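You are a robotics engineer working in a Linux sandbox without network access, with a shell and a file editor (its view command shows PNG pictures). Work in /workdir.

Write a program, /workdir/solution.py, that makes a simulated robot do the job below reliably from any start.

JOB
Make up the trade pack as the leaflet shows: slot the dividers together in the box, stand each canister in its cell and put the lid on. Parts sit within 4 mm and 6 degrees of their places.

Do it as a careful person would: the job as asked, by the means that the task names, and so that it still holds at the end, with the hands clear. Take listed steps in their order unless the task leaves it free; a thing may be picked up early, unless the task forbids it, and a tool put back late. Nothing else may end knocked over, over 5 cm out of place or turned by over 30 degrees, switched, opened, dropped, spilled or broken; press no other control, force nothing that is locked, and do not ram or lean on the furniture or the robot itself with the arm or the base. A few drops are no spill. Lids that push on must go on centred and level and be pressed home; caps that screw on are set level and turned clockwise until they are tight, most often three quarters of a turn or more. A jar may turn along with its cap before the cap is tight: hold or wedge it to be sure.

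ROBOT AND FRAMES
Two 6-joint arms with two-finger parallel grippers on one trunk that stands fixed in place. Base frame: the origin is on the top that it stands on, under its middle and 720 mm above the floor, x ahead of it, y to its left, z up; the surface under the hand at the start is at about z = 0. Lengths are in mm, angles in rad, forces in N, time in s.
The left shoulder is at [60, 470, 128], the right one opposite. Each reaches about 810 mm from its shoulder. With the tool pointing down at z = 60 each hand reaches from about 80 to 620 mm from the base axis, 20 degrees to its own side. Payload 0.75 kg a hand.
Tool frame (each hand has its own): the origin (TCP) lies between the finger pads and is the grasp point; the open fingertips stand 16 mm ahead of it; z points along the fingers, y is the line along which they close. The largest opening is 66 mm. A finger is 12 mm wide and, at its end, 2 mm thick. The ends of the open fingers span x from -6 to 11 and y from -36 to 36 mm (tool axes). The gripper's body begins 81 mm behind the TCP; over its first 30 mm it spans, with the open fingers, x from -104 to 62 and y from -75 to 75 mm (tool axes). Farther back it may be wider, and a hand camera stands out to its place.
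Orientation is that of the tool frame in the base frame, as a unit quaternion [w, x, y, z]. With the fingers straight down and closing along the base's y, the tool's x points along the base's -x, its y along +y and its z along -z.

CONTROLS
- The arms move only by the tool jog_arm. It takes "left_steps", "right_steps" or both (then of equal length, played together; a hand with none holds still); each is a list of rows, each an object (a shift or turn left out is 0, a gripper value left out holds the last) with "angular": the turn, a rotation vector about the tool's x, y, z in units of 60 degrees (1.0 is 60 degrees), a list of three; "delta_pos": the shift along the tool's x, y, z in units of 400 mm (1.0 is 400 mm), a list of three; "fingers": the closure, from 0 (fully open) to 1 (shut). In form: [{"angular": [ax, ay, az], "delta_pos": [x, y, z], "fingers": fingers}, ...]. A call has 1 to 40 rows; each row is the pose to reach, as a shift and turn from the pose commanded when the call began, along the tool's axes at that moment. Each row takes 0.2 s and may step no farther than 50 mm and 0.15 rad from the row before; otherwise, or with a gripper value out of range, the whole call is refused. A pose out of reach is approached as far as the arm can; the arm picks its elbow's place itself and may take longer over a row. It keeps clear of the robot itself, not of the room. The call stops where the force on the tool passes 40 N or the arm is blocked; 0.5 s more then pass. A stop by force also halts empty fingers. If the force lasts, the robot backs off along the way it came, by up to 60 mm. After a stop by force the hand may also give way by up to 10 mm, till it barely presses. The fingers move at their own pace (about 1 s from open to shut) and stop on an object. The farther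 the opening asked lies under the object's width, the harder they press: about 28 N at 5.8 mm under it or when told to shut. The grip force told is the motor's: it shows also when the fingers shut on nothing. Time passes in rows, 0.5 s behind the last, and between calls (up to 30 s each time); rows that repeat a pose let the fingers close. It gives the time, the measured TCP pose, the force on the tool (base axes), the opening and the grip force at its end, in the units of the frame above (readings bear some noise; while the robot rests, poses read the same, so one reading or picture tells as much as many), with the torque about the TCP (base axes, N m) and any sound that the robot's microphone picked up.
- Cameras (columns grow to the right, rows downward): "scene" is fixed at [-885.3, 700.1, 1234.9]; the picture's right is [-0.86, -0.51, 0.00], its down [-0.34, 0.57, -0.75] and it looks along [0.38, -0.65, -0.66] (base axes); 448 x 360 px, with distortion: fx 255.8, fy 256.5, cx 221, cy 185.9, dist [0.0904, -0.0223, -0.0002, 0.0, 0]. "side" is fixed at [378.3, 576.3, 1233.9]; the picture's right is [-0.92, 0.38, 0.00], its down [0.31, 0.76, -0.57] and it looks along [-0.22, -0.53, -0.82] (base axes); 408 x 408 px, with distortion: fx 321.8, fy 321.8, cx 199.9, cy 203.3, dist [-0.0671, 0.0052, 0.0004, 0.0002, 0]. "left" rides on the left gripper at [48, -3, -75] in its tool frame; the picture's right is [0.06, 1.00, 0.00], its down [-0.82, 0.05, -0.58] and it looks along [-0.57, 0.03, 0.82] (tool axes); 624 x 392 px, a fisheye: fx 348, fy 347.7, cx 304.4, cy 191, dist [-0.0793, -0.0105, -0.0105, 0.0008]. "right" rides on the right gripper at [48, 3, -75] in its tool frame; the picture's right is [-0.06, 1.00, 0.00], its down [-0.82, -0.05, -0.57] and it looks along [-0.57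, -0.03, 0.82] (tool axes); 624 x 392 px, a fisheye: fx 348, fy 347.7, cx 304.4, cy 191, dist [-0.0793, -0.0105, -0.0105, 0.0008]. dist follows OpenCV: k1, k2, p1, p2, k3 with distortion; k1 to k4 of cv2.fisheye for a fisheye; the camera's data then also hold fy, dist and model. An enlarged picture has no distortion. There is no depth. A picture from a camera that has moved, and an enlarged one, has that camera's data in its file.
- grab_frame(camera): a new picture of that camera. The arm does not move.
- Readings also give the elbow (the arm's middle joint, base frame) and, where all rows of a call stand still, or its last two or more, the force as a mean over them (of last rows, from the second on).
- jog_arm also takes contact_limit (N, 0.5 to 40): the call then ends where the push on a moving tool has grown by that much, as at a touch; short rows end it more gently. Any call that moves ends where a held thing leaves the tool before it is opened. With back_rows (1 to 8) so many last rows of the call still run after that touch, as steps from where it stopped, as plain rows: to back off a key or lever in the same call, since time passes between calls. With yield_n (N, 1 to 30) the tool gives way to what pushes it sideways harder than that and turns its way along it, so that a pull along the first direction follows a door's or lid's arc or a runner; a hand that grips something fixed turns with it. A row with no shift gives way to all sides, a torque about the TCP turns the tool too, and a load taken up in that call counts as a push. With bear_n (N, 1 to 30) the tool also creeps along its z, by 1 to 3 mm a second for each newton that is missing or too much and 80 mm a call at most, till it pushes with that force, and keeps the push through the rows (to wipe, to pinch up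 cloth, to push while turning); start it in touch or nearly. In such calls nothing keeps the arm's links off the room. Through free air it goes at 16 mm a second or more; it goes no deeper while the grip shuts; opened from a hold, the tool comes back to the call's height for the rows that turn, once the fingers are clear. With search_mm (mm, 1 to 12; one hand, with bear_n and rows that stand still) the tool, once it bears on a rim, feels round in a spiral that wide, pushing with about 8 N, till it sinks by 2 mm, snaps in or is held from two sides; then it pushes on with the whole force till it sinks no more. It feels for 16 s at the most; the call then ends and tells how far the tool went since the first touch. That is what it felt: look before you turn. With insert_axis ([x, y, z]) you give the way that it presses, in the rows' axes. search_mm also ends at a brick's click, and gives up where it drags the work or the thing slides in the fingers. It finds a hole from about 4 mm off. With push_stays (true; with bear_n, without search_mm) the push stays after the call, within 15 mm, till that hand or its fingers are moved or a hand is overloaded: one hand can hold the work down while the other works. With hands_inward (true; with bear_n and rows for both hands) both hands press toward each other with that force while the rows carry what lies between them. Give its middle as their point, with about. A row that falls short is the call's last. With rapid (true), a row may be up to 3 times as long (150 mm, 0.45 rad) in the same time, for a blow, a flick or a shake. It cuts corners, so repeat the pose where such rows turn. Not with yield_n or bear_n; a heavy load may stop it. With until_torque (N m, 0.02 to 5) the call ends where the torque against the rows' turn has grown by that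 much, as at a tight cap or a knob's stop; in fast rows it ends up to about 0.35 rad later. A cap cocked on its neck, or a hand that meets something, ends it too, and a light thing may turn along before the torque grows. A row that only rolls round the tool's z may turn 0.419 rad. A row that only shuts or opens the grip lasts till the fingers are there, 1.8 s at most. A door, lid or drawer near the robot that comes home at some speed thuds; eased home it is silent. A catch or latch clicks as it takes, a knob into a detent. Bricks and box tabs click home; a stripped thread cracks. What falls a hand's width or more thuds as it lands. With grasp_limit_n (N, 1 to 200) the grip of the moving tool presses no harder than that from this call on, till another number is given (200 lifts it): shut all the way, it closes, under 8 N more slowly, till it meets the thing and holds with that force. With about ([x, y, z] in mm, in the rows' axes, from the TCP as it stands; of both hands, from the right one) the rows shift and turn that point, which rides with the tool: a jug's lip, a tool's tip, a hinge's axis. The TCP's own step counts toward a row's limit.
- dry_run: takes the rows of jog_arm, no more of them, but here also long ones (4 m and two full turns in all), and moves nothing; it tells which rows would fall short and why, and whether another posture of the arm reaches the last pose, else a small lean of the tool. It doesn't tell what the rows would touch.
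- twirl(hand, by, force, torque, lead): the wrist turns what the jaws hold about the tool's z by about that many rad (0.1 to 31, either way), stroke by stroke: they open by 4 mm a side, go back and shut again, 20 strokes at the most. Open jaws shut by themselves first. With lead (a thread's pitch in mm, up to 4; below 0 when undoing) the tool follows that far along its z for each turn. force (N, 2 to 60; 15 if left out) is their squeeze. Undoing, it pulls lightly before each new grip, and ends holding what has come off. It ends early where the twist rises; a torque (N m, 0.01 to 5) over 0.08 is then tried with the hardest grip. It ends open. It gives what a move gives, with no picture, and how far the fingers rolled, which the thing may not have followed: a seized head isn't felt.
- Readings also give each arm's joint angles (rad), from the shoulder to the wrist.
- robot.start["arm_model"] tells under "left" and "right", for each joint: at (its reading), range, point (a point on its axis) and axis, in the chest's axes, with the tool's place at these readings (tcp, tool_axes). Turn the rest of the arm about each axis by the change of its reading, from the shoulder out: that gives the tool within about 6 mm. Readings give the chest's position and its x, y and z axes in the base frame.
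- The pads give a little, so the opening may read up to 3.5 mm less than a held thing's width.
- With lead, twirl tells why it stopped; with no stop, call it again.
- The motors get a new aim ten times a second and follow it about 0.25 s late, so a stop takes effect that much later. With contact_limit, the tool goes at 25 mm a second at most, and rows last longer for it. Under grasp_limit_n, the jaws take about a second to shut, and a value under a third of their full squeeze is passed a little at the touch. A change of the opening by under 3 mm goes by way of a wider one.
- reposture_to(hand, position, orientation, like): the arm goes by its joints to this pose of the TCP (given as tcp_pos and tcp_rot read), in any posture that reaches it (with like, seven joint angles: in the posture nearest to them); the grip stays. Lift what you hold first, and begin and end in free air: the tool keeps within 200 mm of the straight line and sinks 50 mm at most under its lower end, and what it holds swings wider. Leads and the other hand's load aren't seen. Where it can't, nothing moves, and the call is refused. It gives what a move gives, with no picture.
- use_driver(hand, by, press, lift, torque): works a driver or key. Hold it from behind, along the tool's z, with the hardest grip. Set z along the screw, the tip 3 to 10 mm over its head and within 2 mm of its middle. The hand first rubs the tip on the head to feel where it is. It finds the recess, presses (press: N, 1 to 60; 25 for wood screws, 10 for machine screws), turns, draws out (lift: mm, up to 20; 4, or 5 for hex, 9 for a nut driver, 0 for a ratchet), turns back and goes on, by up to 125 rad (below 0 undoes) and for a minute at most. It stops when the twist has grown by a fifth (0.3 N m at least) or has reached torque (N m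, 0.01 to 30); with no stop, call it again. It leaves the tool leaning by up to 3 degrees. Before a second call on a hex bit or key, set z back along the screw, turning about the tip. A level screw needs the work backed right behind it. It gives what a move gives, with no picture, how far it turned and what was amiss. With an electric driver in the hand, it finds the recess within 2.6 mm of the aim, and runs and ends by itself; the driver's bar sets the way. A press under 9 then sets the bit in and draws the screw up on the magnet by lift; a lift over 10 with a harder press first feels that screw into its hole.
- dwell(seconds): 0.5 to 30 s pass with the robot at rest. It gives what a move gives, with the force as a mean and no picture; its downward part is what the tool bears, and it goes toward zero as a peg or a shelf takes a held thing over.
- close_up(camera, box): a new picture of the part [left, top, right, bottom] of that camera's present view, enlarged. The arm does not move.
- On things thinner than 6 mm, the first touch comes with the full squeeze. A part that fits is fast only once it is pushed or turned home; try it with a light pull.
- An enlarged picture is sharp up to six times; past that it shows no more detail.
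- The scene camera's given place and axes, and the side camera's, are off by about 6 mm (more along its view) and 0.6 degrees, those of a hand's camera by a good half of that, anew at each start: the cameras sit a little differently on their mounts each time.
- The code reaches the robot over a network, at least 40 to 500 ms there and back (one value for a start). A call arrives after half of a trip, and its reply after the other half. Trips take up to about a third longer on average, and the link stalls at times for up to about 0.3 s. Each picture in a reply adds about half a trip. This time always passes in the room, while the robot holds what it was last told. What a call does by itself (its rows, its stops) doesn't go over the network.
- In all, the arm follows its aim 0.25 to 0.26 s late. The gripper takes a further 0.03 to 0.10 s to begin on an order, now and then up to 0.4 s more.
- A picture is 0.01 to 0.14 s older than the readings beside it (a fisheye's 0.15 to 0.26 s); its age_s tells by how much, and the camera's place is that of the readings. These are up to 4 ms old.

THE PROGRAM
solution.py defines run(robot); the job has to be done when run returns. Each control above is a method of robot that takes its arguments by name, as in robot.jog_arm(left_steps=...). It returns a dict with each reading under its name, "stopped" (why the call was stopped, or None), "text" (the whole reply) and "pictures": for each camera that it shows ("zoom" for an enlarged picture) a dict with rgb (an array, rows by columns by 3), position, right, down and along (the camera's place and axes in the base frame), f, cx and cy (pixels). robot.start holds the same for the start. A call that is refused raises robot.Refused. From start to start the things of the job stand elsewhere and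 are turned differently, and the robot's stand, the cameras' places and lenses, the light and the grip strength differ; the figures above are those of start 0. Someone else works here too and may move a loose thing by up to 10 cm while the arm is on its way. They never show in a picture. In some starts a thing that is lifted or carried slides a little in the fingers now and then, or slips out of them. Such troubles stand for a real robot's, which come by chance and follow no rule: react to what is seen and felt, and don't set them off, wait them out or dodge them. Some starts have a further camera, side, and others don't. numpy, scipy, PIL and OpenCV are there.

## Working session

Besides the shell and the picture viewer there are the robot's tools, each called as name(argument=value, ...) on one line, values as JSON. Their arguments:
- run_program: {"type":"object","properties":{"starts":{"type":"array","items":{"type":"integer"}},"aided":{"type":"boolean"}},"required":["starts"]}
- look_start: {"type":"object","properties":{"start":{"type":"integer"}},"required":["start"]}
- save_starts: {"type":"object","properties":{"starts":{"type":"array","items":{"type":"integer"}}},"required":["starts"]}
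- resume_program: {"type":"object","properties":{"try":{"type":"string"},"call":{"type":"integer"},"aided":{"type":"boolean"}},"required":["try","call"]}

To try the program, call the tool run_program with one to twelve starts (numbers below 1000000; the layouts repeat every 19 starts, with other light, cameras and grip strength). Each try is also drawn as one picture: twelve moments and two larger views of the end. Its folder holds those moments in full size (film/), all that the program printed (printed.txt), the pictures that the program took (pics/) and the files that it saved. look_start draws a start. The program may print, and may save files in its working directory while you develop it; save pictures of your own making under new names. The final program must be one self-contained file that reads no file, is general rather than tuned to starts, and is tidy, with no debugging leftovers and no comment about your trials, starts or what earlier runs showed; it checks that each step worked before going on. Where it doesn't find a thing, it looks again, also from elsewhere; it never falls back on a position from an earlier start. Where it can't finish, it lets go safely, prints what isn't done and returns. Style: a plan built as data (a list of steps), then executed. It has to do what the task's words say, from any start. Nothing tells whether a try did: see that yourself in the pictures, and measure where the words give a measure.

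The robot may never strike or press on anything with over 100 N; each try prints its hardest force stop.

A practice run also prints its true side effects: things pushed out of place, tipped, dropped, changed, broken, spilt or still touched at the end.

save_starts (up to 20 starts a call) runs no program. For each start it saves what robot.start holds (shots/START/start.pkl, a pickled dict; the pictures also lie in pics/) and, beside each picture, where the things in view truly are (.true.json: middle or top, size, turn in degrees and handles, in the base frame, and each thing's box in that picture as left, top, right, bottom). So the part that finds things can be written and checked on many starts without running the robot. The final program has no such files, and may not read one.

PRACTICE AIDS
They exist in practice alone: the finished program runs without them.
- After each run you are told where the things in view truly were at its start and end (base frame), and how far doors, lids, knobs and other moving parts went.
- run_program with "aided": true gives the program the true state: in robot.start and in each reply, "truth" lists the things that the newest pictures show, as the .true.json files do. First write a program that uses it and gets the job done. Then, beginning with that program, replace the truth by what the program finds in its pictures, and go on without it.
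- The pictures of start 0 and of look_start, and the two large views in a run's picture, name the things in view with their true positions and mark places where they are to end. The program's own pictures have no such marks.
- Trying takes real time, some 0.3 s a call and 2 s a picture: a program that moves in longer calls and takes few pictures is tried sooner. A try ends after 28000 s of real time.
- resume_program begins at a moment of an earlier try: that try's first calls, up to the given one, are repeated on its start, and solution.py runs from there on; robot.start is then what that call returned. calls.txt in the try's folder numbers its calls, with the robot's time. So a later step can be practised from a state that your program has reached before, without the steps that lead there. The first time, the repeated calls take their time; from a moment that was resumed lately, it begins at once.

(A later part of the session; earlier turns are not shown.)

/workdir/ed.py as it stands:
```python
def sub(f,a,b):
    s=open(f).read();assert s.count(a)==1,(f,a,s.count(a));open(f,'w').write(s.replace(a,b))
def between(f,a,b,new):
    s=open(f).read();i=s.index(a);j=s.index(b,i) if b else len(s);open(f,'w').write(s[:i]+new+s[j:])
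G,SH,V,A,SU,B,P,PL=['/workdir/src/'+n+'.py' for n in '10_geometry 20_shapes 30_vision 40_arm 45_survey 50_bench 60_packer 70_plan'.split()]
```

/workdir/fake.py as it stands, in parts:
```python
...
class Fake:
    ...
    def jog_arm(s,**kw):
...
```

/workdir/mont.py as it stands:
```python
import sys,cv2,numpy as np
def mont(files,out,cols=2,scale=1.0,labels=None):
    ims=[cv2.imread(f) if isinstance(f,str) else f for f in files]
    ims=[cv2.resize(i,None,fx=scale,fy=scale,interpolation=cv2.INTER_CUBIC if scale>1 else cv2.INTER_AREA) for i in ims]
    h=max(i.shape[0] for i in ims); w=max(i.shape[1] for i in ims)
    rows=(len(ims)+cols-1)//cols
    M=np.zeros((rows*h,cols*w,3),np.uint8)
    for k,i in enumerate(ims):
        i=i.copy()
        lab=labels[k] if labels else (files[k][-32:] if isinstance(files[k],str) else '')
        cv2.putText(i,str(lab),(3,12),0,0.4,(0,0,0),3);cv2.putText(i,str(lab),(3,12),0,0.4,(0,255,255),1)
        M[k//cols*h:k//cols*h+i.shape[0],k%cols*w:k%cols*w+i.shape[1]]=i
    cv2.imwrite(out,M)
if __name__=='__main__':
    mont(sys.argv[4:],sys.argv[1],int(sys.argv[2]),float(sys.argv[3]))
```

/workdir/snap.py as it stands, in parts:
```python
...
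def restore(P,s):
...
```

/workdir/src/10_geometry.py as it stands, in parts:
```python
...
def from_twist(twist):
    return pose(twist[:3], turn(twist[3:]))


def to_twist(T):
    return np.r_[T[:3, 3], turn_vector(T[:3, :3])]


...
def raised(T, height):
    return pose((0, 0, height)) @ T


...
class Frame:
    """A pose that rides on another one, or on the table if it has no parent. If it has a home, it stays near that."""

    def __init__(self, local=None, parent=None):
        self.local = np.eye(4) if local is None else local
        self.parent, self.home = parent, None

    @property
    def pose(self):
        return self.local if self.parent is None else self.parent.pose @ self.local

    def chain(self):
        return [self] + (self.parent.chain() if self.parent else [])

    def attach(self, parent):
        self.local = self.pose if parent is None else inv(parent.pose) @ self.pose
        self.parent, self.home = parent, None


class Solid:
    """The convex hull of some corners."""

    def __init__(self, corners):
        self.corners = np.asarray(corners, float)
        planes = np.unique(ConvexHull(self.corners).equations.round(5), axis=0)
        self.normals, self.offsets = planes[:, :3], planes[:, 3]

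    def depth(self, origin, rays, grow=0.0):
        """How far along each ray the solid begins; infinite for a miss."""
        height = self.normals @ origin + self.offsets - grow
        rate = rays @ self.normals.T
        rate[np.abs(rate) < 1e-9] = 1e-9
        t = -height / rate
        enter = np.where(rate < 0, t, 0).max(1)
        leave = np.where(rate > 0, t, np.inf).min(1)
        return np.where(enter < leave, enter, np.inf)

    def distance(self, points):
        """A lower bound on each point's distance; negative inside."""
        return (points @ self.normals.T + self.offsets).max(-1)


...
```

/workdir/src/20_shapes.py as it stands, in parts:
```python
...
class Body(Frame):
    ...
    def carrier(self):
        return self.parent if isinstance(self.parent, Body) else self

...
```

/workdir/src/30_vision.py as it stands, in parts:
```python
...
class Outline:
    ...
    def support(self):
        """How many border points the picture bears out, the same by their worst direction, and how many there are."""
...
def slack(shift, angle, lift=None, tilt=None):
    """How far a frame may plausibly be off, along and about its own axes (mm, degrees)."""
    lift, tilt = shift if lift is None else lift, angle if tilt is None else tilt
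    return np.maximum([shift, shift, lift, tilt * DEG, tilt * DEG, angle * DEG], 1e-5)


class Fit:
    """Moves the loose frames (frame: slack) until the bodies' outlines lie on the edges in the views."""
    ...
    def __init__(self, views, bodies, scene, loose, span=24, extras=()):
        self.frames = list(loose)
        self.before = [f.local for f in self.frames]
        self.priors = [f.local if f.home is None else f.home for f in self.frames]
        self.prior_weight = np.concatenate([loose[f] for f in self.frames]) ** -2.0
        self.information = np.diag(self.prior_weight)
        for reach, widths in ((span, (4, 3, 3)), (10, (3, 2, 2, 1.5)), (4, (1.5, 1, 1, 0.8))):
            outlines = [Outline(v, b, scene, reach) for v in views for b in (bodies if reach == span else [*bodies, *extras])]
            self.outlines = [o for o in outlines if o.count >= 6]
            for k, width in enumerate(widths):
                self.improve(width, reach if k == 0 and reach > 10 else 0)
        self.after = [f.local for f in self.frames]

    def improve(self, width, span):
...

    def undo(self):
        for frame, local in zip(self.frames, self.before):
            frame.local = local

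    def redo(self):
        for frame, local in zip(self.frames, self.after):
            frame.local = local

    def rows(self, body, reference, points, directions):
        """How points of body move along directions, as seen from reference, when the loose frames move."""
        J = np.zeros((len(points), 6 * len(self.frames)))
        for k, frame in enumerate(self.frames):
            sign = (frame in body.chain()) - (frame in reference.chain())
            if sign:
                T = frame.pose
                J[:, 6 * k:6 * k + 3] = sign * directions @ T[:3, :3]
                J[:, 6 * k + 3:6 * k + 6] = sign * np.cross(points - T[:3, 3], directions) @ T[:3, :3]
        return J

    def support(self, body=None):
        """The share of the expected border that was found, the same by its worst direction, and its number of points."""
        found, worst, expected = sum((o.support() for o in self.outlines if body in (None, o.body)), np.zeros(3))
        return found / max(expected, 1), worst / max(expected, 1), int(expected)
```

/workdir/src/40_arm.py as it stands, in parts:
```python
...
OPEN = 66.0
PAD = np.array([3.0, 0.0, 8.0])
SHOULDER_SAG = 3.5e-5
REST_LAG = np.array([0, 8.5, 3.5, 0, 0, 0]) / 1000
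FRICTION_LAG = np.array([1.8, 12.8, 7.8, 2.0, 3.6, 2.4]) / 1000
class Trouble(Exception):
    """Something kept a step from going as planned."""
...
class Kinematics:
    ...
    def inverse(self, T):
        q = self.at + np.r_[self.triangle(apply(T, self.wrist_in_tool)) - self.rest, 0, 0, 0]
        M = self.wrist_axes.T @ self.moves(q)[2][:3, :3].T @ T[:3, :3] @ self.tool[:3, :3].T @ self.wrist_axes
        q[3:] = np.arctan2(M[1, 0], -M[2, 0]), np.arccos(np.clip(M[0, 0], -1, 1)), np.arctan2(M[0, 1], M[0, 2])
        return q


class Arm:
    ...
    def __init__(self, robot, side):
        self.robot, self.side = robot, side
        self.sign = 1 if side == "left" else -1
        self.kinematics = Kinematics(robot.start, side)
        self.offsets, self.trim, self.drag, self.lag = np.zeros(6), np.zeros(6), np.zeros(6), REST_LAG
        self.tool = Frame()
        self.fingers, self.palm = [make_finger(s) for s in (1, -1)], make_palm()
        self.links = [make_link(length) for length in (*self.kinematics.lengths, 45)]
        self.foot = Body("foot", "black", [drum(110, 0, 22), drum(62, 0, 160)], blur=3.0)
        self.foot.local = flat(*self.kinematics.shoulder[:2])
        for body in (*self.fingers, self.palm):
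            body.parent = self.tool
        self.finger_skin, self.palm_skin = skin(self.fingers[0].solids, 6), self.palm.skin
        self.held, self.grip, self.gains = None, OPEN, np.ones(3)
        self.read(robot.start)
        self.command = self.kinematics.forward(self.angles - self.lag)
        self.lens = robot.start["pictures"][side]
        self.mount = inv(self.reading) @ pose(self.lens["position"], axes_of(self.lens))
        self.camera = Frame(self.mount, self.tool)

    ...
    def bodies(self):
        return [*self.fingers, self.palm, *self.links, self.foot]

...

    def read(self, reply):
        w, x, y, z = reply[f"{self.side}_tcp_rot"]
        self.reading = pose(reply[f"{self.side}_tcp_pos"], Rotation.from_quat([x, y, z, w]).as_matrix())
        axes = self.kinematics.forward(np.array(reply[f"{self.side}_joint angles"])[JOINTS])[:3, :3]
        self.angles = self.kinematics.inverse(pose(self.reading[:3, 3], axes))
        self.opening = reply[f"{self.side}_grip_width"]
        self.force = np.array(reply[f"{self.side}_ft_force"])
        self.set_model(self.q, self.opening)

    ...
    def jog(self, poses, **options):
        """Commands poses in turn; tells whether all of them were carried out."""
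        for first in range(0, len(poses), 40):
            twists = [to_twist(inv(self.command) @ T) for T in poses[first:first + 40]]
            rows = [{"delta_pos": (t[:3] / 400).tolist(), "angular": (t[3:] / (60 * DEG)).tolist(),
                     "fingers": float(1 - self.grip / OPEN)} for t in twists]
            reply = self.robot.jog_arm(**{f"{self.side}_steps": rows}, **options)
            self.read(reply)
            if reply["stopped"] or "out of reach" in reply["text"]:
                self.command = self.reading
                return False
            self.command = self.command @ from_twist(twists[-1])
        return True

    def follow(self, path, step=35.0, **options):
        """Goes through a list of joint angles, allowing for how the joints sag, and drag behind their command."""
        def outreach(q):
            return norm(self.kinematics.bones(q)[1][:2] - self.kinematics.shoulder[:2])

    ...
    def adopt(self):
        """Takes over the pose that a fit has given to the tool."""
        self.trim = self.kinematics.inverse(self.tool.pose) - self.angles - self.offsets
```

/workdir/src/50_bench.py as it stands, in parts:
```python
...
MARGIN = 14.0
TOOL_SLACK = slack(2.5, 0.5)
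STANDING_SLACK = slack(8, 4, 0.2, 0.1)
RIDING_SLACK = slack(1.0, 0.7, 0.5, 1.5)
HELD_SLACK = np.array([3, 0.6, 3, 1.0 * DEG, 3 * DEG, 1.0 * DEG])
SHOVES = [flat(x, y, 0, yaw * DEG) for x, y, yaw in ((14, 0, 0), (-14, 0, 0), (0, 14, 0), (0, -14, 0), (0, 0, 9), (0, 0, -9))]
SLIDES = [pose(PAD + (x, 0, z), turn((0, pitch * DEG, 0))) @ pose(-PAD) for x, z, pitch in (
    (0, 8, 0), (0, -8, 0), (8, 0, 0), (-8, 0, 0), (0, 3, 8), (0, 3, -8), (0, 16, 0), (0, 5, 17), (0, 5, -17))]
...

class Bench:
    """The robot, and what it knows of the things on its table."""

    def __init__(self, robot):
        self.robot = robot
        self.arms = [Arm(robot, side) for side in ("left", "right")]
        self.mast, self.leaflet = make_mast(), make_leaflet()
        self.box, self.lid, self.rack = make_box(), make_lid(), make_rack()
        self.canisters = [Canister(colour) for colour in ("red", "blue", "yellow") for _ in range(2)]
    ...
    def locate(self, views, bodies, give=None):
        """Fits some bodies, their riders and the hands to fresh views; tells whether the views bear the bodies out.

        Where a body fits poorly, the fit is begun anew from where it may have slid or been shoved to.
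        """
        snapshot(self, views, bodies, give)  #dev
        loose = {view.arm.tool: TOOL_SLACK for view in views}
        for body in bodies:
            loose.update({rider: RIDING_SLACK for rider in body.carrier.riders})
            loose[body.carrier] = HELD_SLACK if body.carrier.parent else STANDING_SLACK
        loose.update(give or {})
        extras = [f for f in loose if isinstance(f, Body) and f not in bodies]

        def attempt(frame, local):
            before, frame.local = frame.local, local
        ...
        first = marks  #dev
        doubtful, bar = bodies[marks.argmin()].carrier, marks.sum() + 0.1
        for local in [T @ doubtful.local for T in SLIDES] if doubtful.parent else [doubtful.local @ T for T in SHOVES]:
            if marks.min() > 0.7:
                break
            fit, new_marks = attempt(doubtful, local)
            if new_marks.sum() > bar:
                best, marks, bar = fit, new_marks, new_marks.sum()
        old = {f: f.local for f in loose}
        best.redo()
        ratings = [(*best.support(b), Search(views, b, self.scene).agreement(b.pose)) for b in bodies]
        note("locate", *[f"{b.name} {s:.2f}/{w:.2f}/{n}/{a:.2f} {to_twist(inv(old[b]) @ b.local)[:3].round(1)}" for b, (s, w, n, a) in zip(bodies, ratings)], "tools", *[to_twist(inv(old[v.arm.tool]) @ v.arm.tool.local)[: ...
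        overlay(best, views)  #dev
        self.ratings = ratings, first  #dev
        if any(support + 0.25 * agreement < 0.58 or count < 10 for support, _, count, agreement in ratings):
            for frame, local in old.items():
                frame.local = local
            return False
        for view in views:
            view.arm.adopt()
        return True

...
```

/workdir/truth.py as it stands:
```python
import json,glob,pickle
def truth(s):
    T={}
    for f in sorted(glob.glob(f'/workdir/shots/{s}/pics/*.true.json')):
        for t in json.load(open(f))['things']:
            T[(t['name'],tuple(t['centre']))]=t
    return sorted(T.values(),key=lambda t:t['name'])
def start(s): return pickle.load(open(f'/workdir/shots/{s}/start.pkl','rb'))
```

```bash
cd /workdir && cat snap.py t15.py t16.py show.py; cat fake.py | head -70; sed -n 1,40p runs/012_start7/notes.txt | cut -c1-200
```

```text
# restore a recorded locate() call:  for call,P,views,bodies,give in snaps(run): ...
from dev import *
import dev
def all_frames(P): return [P.box, P.rack, *P.parts, P.leaflet] + [f for a in P.arms for f in (a.tool, a.camera)]
def restore(P,s):
    F=all_frames(P)
    for f,(loc,par,home) in zip(F,s['frames']):
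        if isinstance(f,Body): f.attach(None)
    for f,(loc,par,home) in zip(F,s['frames']):
        if isinstance(f,Body): f.attach(None if par is None else F[par])
    for f,(loc,par,home) in zip(F,s['frames']): f.local,f.home=loc,home
    P.missing=[F[i] for i in s['missing']];P.fixtures=[P.mast,P.leaflet,make_wall(s['wall'])]
    for a,d in zip(P.arms,s['arms']):
        a.__dict__.update(d);a.held=None if d['held'] is None else F[d['held']];a.set_model(a.q,a.opening)
    return F
class Pics(Stub):
    def grab_frame(s,**k): return s.L[s.i][2]
    close_up=grab_frame
def snaps(run,want=lambda c,s:True):
    L=load(run);R=Pics(L[0][2]);R.L=L;P=Packer(R);P.L=L
    for d in pickle.load(open(run+'/data.pkl','rb')):
        if d[1]!='snap' or not want(d[0],d[2]): continue
        s=P.snap=d[2];F=restore(P,s);V=[]
        for side,R.i,loc in s['views']:
            a=P.arms[side=='right'];V.append(P.look(a,None if L[R.i][0]=='grab_frame' else P.box.centre[None]))
        yield d[0],P,V,[F[i] for i in s['bodies']],{F[k]:v for k,v in s['give'].items()}
def truth_at(L,call):
    return true_bodies([t for k in (call,call-1) for t in (L[k][2].get('truth') or [])])
# unperturbed replay of all locate calls: ratings and error against truth
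from snap import *
dev.note=lambda *a:None
out=[]
for run in sys.argv[2:]:
    for c,P,V,bodies,give in snaps(run):
        if bodies[0].carrier in P.missing: continue
        for r in P.rack.riders: r.home=r.local=flat(0,round(r.local[1,3]/45)*45,6,np.round(yaw_of(r.local)/np.pi)*np.pi)
        if len(V)==1: bodies=[bodies[0].carrier]
        z=V[0].arm.tool.pose[2,3];t=time.time();ok=P.locate(V,bodies,give);t=time.time()-t;err=V[0].arm.tool.pose[2,3]-V[0].arm.kinematics.forward(V[0].arm.angles+V[0].arm.offsets)[2,3]
        if len(V)==2:
            TB=truth_at(P.L,c);b=bodies[1];tb=[x for x in TB if x.name=='box'];tp=[x for x in TB if x.name==b.name];err=np.nan
            if tb and tp:
                tp=min(tp,key=lambda x:norm(x.centre-b.centre));err=norm(apply(inv(P.box.twin(tb[0].pose,P.box.pose)),tp.mid)-apply(inv(P.box.pose),b.centre))
        out.append((run[-2:],c,[b.name for b in bodies],ok,P.ratings,err,t))
pickle.dump(out,open(sys.argv[1],'wb'))
import pickle,numpy as np,collections
np.set_printoptions(precision=2,suppress=True,linewidth=200)
O=pickle.load(open('v/a.pkl','rb'))+pickle.load(open('v/b.pkl','rb'));D=collections.defaultdict(list)
for run,c,names,ok,(R,first),err,t in O:
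    for n,r in zip(names,R): D[n,len(names)].append((r[0],r[1],r[3],err,t))
    if not ok or abs(err)>(2.6 if len(names)==2 else 6): print(run,c,names,ok,np.array(R).ravel(),first,round(err,1))
for k,v in sorted(D.items()): v=np.array(v);print(k,len(v),*np.percentile(v[:,:3],[0,10,50],axis=0).T,'err',np.nanmean(v[:,3]).round(1),np.nanstd(v[:,3]).round(1),'t',v[:,4].mean().round(1))
# show.py run:call ...  -> v/a.png overlays of a replayed locate
from snap import *
I=[]
def ov(fit,views):
    for v in views:
        im=v.rgb[...,::-1].clip(0,255).astype(np.uint8).copy()
        for o in fit.outlines:
            if o.view is v:
                now,pts,_=o.offsets();pl,w=o.match(now,1.)
                for p,ww,bd in zip(v.project(pts),w,o.border): cv2.circle(im,tuple(np.round(p*16).astype(int)),16,((0,255,0) if bd else (255,255,0)) if ww>.12 else (255,0,255),-1,cv2.LINE_AA,4)
        I.append(im)
dev.overlay=ov
for a in sys.argv[1:]:
    run,call=a.split(':')
    for c,P,V,bodies,give in snaps('runs/'+run,lambda c,s:c==int(call)): P.locate(V,bodies if len(V)>1 else [bodies[0].carrier],give)
I.sort(key=lambda i:-i.shape[0]);big=[i for i in I if i.shape[0]>400];small=I[len(big):]
rows=[np.hstack(x) for x in (big,small) if x];w=max(r.shape[1] for r in rows)
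cv2.imwrite('v/a.png',np.vstack([np.pad(r,((0,0),(0,w-r.shape[1]),(0,0))) for r in rows]))
# offline planner test: perfect robot, no vision. usage: fake.py seeds... (seed<19: true layout, else random)
from dev import *
import dev
class Fake:
    class Refused(Exception): pass
    def __init__(s,st):
        s.start=st;s.K={h:Kinematics(st,h) for h in ('left','right')};s.rows=0;s.calls=0;s.r=dict(st);s.P=None
        s.C={h:s.K[h].forward(np.array(st[h+'_joint angles'])[JOINTS]-REST_LAG) for h in s.K}
    def jog_arm(s,**kw):
        h='left' if 'left_steps' in kw else 'right';prev=np.eye(4);s.calls+=1
        for row in kw[h+'_steps']:
            T=from_twist(np.r_[np.array(row['delta_pos'])*400,np.array(row['angular'])*60*DEG]);d=to_twist(inv(prev)@T);prev=T;s.rows+=1
            assert norm(d[:3])<=50 and norm(d[3:])<=.15,d
        s.C[h]=s.C[h]@T;a=[a for a in s.P.arms if a.side==h][0];q=s.K[h].inverse(s.C[h])+a.lag-FRICTION_LAG*a.drag;T=s.K[h].forward(q);x=Rotation.from_matrix(T[:3,:3]).as_quat()
        w=66*(1-row['fingers'])
        if w<1: w=GRIPS[(a.held or min([b for b in s.P.things if b.name!='rack'],key=lambda b:b.distance(apply(T,PAD)))).name].width
        s.r.update({h+'_tcp_pos':T[:3,3],h+'_tcp_rot':x[[3,0,1,2]],h+'_joint angles':np.insert(q,2,0),h+'_grip_width':w,'stopped':None,'text':''});return s.r
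    def dwell(s,**kw): return s.r
class Blind(Packer):
    def look(s,*a): return None
    def locate(s,v,bodies,*a,**k):
        for b in bodies:
            if b is not s.box and s.box in bodies: b.local=b.local@pose((0,0,max(0,(42.7 if b is s.lid else 4)-b.pose[2,3])))
        return True
    def review(s,*a): pass
def layout(seed,P):
    rng=np.random.default_rng(seed);TB=true_bodies(truth(seed%19));put=lambda b,T:setattr(b,'local',T)
    lf=[b for b in TB if b.name=='leaflet'];P.leaflet.local=lf[0].local if lf else flat(*{2:(545,-8),3:(555,7)}[seed%19],0,-92*DEG)
    P.fixtures=[P.mast,P.leaflet,make_wall(apply(P.leaflet.pose,P.leaflet.corners)[:,0].max())];P.missing=[]
    for b in [P.box,P.rack,P.lid,*P.canisters]:
        t=next(t for t in TB if t.name==b.name);TB.remove(t);b.local=t.local
    if seed>=19:
        for b in [P.box,P.rack,P.lid,*P.canisters]*2:
            for _ in range(30):
                T=flat(*(b.pose[:2,3]+rng.normal(0,30,2)),0,yaw_of(b.pose)+rng.normal(0,.15 if b is P.rack else 1))
                d=[norm((T[:3,3]-a.kinematics.shoulder)[:2]) for a in P.arms]
                if min(d)<(595 if b not in (P.box,P.rack) else 550 if b is P.box else 470) and min(d)>150 and T[0,3]>-40 and all(b.gaps(T[None],o)[0]>25 for o in P.scene+[a.foot for a in P.arms] if o not in b.family): b.local=T;break
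if __name__=='__main__':
  for seed in map(int,sys.argv[1:]):
    R=Fake(start(seed%19));P=R.P=Blind(R);layout(seed,P);N=[];dev.note=lambda *a:N.append(a);t=time.time()
    for a in P.arms: a.follow([posture(a,*PARK)])
    res='ok'
    for st in build_plan():
        if st.action in (getattr(Packer,'survey'),): continue
        try: st.action(P,*st.details)
        except Trouble as e: res=f'FAIL {st.words}: {e}';break
    print(seed,res,f'{time.time()-t:.0f}s rows {R.rows} box',P.box.pose[:2,3].round(),round(yaw_of(P.box.pose)/DEG),' '.join(f'{n[1][:2]}{n[2][0].upper()}{round(n[5]) or ""}' for n in N if n[0]=='== pick'),flush=True)
[2] mount [-2.69  3.61  2.89] 0.97 192 [1.   1.05 1.11]
[4] mount [-0.04  0.58 -4.9 ] 0.98 192 [1.   1.   1.03]
[30] find box [174.89  34.73  28.71] 0.86 749 0.92
[30] find lid [ 304.76 -185.49   41.01] 0.85 619 0.84
[30] find rack [196.12 235.16  11.17] 0.93 1135 0.78
[30] find red canister [ 108.59 -146.83   47.06] 0.72 266 0.8
[30] find red canister [151.14 -77.55  45.47] 0.81 233 0.87
[30] find blue canister [ 188.84 -197.58   43.19] 0.72 390 0.8
[30] find blue canister [ 480.89 -102.44   45.49] 0.81 178 0.86
[30] find yellow canister [ 274.96 -326.06   44.12] 0.83 313 0.87
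[30] find yellow canister [  95.5  -312.18   43.9 ] 0.93 113 0.9
[30] offsets [ 1.15 -0.28 -0.32 -0.2  -1.93  0.28]
[30] offsets [-1.21  0.29 -0.49  0.46  2.64  0.56]
[30] leaflet [436.  188.  132.5] 590 []
[30] == pick long divider left [230.89 207.72  40.  ] lean 0.0 -127.74 -91.72
[32] locate long divider 0.95/94/0.99 [-0.5  0.6  0.1] tools [-0.3  0.   2.5]
[34] locate long divider 0.89/80/1.00 [-0.8  0.1 -0.1] tools [-0.2 -0.   1.8]
[36] locate long divider 0.87/92/0.98 [-0.5 -0.1 -0.2] tools [-0.1  0.  -0.2]
[37] grasp error [-1.11  0.71 -1.16 -0.46 -0.11 -0.19]
[38] gripped 1.8
[43] locate box 1.00/205/1.00 [-1.2  1.2  0. ] long divider 0.85/279/0.88 [ 3.2  0.3 -1.9] tools [-0.7 -1.5 -0.9] [-1.7 -0.4  2.9]
[43]   miss [ 4.75  0.61 70.4   0.38  1.52 -0.06] F [ 0.6 -1.5  3.8] w 1.8
[46] locate box 1.00/209/1.00 [ 1.8 -0.4 -0. ] long divider 0.85/278/0.93 [ 4.1 -0.   0.3] tools [ 0.4  1.3 -0.4] [ 1.5  0.3 -1.6]
[46]   miss [ 0.3   0.58 77.28  0.12 -0.06 -0.04] F [ 1.9 -9.7  0. ] w 1.8
[49] locate box 1.00/210/1.00 [-0.3  0.2  0. ] long divider 0.87/281/0.93 [-0.9  0.  -0.3] tools [-0.  -0.5  0.1] [-0.5 -0.2  0. ]
[49]   miss [-0.36  0.62 60.06  0.06 -0.1   0.18] F [ 0.2 -1.4  2.2] w 1.8
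[52] locate box 0.98/236/0.97 [-1.   0.7  0. ] long divider 0.87/263/0.87 [-2.3 -0.  -0.2] tools [-0.5 -0.9  0.5] [-1.2  0.   0. ]
[52]   miss [-0.39  0.12 39.02  0.02  0.01 -0.26] F [ 0.5 -0.7  3.4] w 1.8
[55] locate box 0.91/314/0.93 [-0.6  0.4 -0. ] long divider 0.88/166/0.74 [-0.1 -0.   0.2] tools [-0.6  0.1  0.4] [-0.3  0.6 -0.3]
[55]   miss [ 1.09 -0.1   0.74 -0.86 -0.73  0.65] F [ 0.6 -1.3 11.9] w 1.8
[59] locate box 0.94/362/0.93 [ 0.3 -1.   0. ] long divider 0.89/230/0.90 [-0.2 -0.4  0.3] tools [-0.5  0.3  0.4] [-0.   0.7 -0.1]
[59]   miss [ 0.93 -0.5   1.05 -1.01 -0.51  0.62] F [ 0.9 -1.6 -4.6] w 9.7
[59] == pick short divider left [199.56 238.25  40.1 ] lean 0.0 -127.5 -1.5
[61] locate short divider 0.96/110/1.00 [-0.2 -0.8  0.1] tools [ 0.3 -0.1  0.5]
[63] locate short divider 0.91/119/0.99 [-0.6 -0.3  0.1] tools [-0.  -0.   0.1]
[65] locate short divider 0.92/123/0.98 [-0.   0.1 -0.1] tools [ 0.   0.  -0.1]
[65] grasp error [ 0.71 -0.03 -0.25  0.43 -0.22  0.05]
[66] gripped 1.7
[71] locate box 0.99/223/0.89 [1.6 1.  0. ] short divider 0.90/205/0.86 [ 1.1 -0.1 -0.2] tools [ 0.6 -0.1  0.7] [0.2 0.5 1.9]
[71]   miss [ 0.2   2.63 77.59 -0.27 -0.88  0.07] F [ 1.1 -0.7  3.4] w 1.7
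```

```bash
cd /workdir && cp -r src v/src_ctx3 && cat > e1.py <<'EOF'
from ed import *
# --- arm
sub(A,'''        self.held, self.grip, self.gains = None, OPEN, np.ones(3)
''','''        self.held, self.held_width, self.grip = None, 0.0, OPEN
        self.gains, self.trimmed_at = np.ones(3), np.zeros(6)
''')
sub(A,'''    def read(self, reply):''','''    @property
    def doubt(self):
        """How far the tool may be off: the less, the nearer it is to where it was last fitted to a view."""
        return TOOL_SLACK * min(1.0, 0.4 + abs(self.angles - self.trimmed_at).max())

    @property
    def has_lost_hold(self):
        return self.held is not None and self.opening < max(self.held_width / 2, self.held_width - 12)

    def read(self, reply):''')
sub(A,'''            reply = self.robot.jog_arm(**{f"{self.side}_steps": rows}, **options)
            self.read(reply)
            if reply["stopped"] or "out of reach" in reply["text"]:
                self.command = self.reading
                return False
            self.command = self.command @ from_twist(twists[-1])
''','''            try:
                reply = self.robot.jog_arm(**{f"{self.side}_steps": rows}, **options)
            except self.robot.Refused as refusal:
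                raise Trouble(f"the robot refused a move ({refusal})") from refusal
            self.read(reply)
            cut_short = reply["stopped"] or "out of reach" in reply["text"]
            self.command = self.reading if cut_short else self.command @ from_twist(twists[-1])
            if self.has_lost_hold:
                raise Trouble("it slipped out of the fingers")
            if cut_short:
                return False
''')
sub(A,'''        self.trim = self.kinematics.inverse(self.tool.pose) - self.angles - self.offsets
''','''        self.trim = self.kinematics.inverse(self.tool.pose) - self.angles - self.offsets
        self.trimmed_at = self.angles
''')
sub(A,'''SHOULDER_SAG = 3.5e-5
''','''TOOL_SLACK = slack(2.5, 0.5)
SHOULDER_SAG = 3.5e-5
''')
sub(B,'''TOOL_SLACK = slack(2.5, 0.5)
''','')
# --- bench
sub(B,'''class Bench:''','''def guesses(body):
    """Pairs of a body and where else it may be: shoved along the table, stuck above its seat, or slid in the fingers."""
    if body.parent is None:
        return [(body, body.local @ T) for T in SHOVES]
    if body.carrier is body:
        return [(body, T @ body.local) for T in SLIDES]
    return [(body, raised(body.local, height)) for height in (8, 16, 25, 34, 68)] + guesses(body.carrier)


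class Bench:''')
between(B,'''        loose = {view.arm.tool: TOOL_SLACK''','''        old = {f: f.local for f in loose}''','''        hands = {view.arm.tool: view.arm.doubt for view in views}
        loose = dict(hands)
        for body in bodies:
            loose.update({rider: RIDING_SLACK for rider in body.carrier.riders})
            loose[body.carrier] = HELD_SLACK if body.carrier.parent else STANDING_SLACK
        loose.update(give or {})
        extras = [f for f in loose if isinstance(f, Body) and f not in bodies]
        old = {f: f.local for f in loose}

        def attempt(frame, local):
            frame.local = local
            fit = Fit(views, bodies, self.scene, loose, 32, extras)
            strain = sum(norm(to_twist(inv(old[hand]) @ hand.local) / hands[hand]) ** 2 for hand in hands)
            marks = np.array([np.mean(fit.support(b)[:2]) for b in bodies]) - min(0.005 * strain, 0.2)
            restore(old)
            return fit, marks

        best, marks = attempt(bodies[0], bodies[0].local)
        first = marks  #dev
        bar = marks.sum() + 0.08
        for guess in guesses(bodies[marks.argmin()]):
            if marks.min() > 0.68:
                break
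            fit, new_marks = attempt(*guess)
            if new_marks.sum() > bar:
                best, marks, bar = fit, new_marks, new_marks.sum()
''')
sub(B,'''        old = {f: f.local for f in loose}
        best.redo()
''','''        restore(best.found)
''')
sub(B,'''            for frame, local in old.items():
                frame.local = local
            return False''','''            restore(old)
            return False''')
sub(V,'''        self.before = [f.local for f in self.frames]
''','')
sub(V,'''        self.after = [f.local for f in self.frames]
''','''        self.found = {f: f.local for f in self.frames}
''')
between(V,'''    def undo(self):''','''    def rows(self''','')
sub(G,'''class Solid:''','''def restore(poses):
    for frame, local in poses.items():
        frame.local = local


class Solid:''')
EOF
python3 e1.py && grep -n "undo\|redo" src/* ; cat dev.py | head -30; ls runs | tail -12
export OMP_NUM_THREADS=1 OPENBLAS_NUM_THREADS=1
(python3 t15.py v/a.pkl runs/012_start{7,4,8,16,1} & python3 t15.py v/b.pkl runs/012_start{9,14,2} ; wait); python3 t16.py
```

```text
import glob,pickle,sys,time
for f in sorted(glob.glob('/workdir/src/[0-8]*.py')): exec(compile(open(f).read(),f,'exec'))
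note=print
def record(*a): pass
def overlay(*a): pass
def snapshot(*a): pass
def call_number(): return 0
from truth import *
from mont import mont
np.set_printoptions(precision=2,suppress=True,linewidth=200)
def cam_pose(p): return pose(p['position'],Rotation.from_matrix(np.array([p['right'],p['down'],p['along']]).T).as_matrix())
def true_bodies(T):
    B=[]
    for t in T:
        n=t['name']
        b={'trade box':make_box,'trade box lid':make_lid,'divider rack':make_rack,'leaflet':make_leaflet,'long divider':lambda:make_divider(LONG),'short divider':lambda:make_divider(SHORT)}.get(n,lambda:Canister(n.split()[0]))()
        b.local=flat(*t['centre'][:2],t['foot_top_z'][0],t['yaw']*DEG);b.mid=np.array(t['centre']);B.append(b)
    return B
def draw(view,bodies,scene,k=2):
    im=cv2.resize(view.rgb[...,::-1].clip(0,255).astype(np.uint8),None,fx=k,fy=k,interpolation=cv2.INTER_CUBIC)
    for b in bodies:
        o=Outline(view,b,scene,4)
        if not o.count: continue
        pl,w=o.match(np.zeros(o.count),1.)
        for p,ww,bd in zip(o.pixels,w,o.border):
            cv2.circle(im,tuple(np.round(((p+.5)*k-.5)*16).astype(int)),20,((0,255,0) if bd else (255,255,0)) if ww>.12 else (255,0,255),-1,cv2.LINE_AA,4)
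    return im
def rectify(view,T,xr,yr,s=6):
    xs=np.arange(xr[0],xr[1],1/s);ys=np.arange(yr[1],yr[0],-1/s)
    P=np.stack([*np.meshgrid(xs,ys),np.zeros((len(ys),len(xs)))],-1)
011_start13
011_start15
012_start1
012_start14
012_start16
012_start2
012_start4
012_start5
012_start6
012_start7
012_start8
012_start9
t7 167 ['box', 'yellow canister'] True [  0.82   0.77 326.     0.7    0.82   0.72 101.     0.93] [0.76 0.73] 4.3
t4 94 ['rack'] True [  0.57   0.46 104.     0.7 ] [0.16] -8.2
16 80 ['rack'] False [  0.26   0.07 112.    -0.19] [0.17] -1.3
t1 107 ['rack'] True [ 0.71  0.61 66.    0.82] [0.66] -11.5
t1 109 ['rack'] True [ 0.66  0.53 66.    0.82] [0.59] -10.9
t9 32 ['box'] False [  0.07   0.02 106.    -0.2 ] [0.04] 0.0
t9 40 ['rack'] True [ 0.88  0.86 66.    0.58] [0.87] -12.3
t2 240 ['box', 'red canister'] True [  0.91   0.86 225.     0.62   0.75   0.7  238.     0.97] [0.86 0.71] 3.1
('blue canister', 1) 48 [0.53 0.67 0.76] [0.49 0.6  0.73] [0.65 0.83 0.93] err -0.4 1.0 t 0.1
('blue canister', 2) 69 [0.58 0.64 0.7 ] [0.46 0.58 0.66] [0.39 0.6  0.86] err 1.2 0.5 t 2.0
('box', 1) 21 [0.07 0.78 0.93] [0.02 0.72 0.91] [-0.2   0.95  1.  ] err 0.3 1.2 t 0.1
('box', 2) 405 [0.71 0.84 0.92] [0.61 0.79 0.89] [0.48 0.58 0.69] err 1.0 0.5 t 0.8
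('lid', 1) 26 [0.94 0.97 1.  ] [0.9  0.95 1.  ] [0.77 0.77 0.79] err -0.6 0.6 t 0.0
('lid', 2) 35 [0.87 0.9  0.95] [0.78 0.86 0.94] [0.74 0.75 0.76] err 1.1 0.5 t 0.6
('long divider', 2) 50 [0.77 0.83 0.87] [0.56 0.71 0.81] [0.7  0.84 0.9 ] err 0.8 0.3 t 0.3
('rack', 1) 71 [0.26 0.92 0.99] [0.07 0.88 0.99] [-0.19  0.71  0.81] err -0.8 2.6 t 0.1
('red canister', 1) 36 [0.79 0.8  0.82] [0.75 0.76 0.79] [0.88 0.91 0.96] err -0.9 0.8 t 0.0
('red canister', 2) 68 [0.63 0.69 0.74] [0.54 0.62 0.69] [0.71 0.88 0.95] err 1.1 0.5 t 1.0
('short divider', 2) 105 [0.64 0.74 0.84] [0.57 0.65 0.78] [-0.05  0.33  0.64] err 0.9 0.3 t 0.4
('yellow canister', 1) 42 [0.75 0.78 0.88] [0.68 0.76 0.84] [0.32 0.85 0.95] err -0.6 0.8 t 0.1
('yellow canister', 2) 78 [0.59 0.7  0.8 ] [0.5  0.63 0.75] [0.06 0.77 0.92] err 1.1 0.5 t 0.6
```

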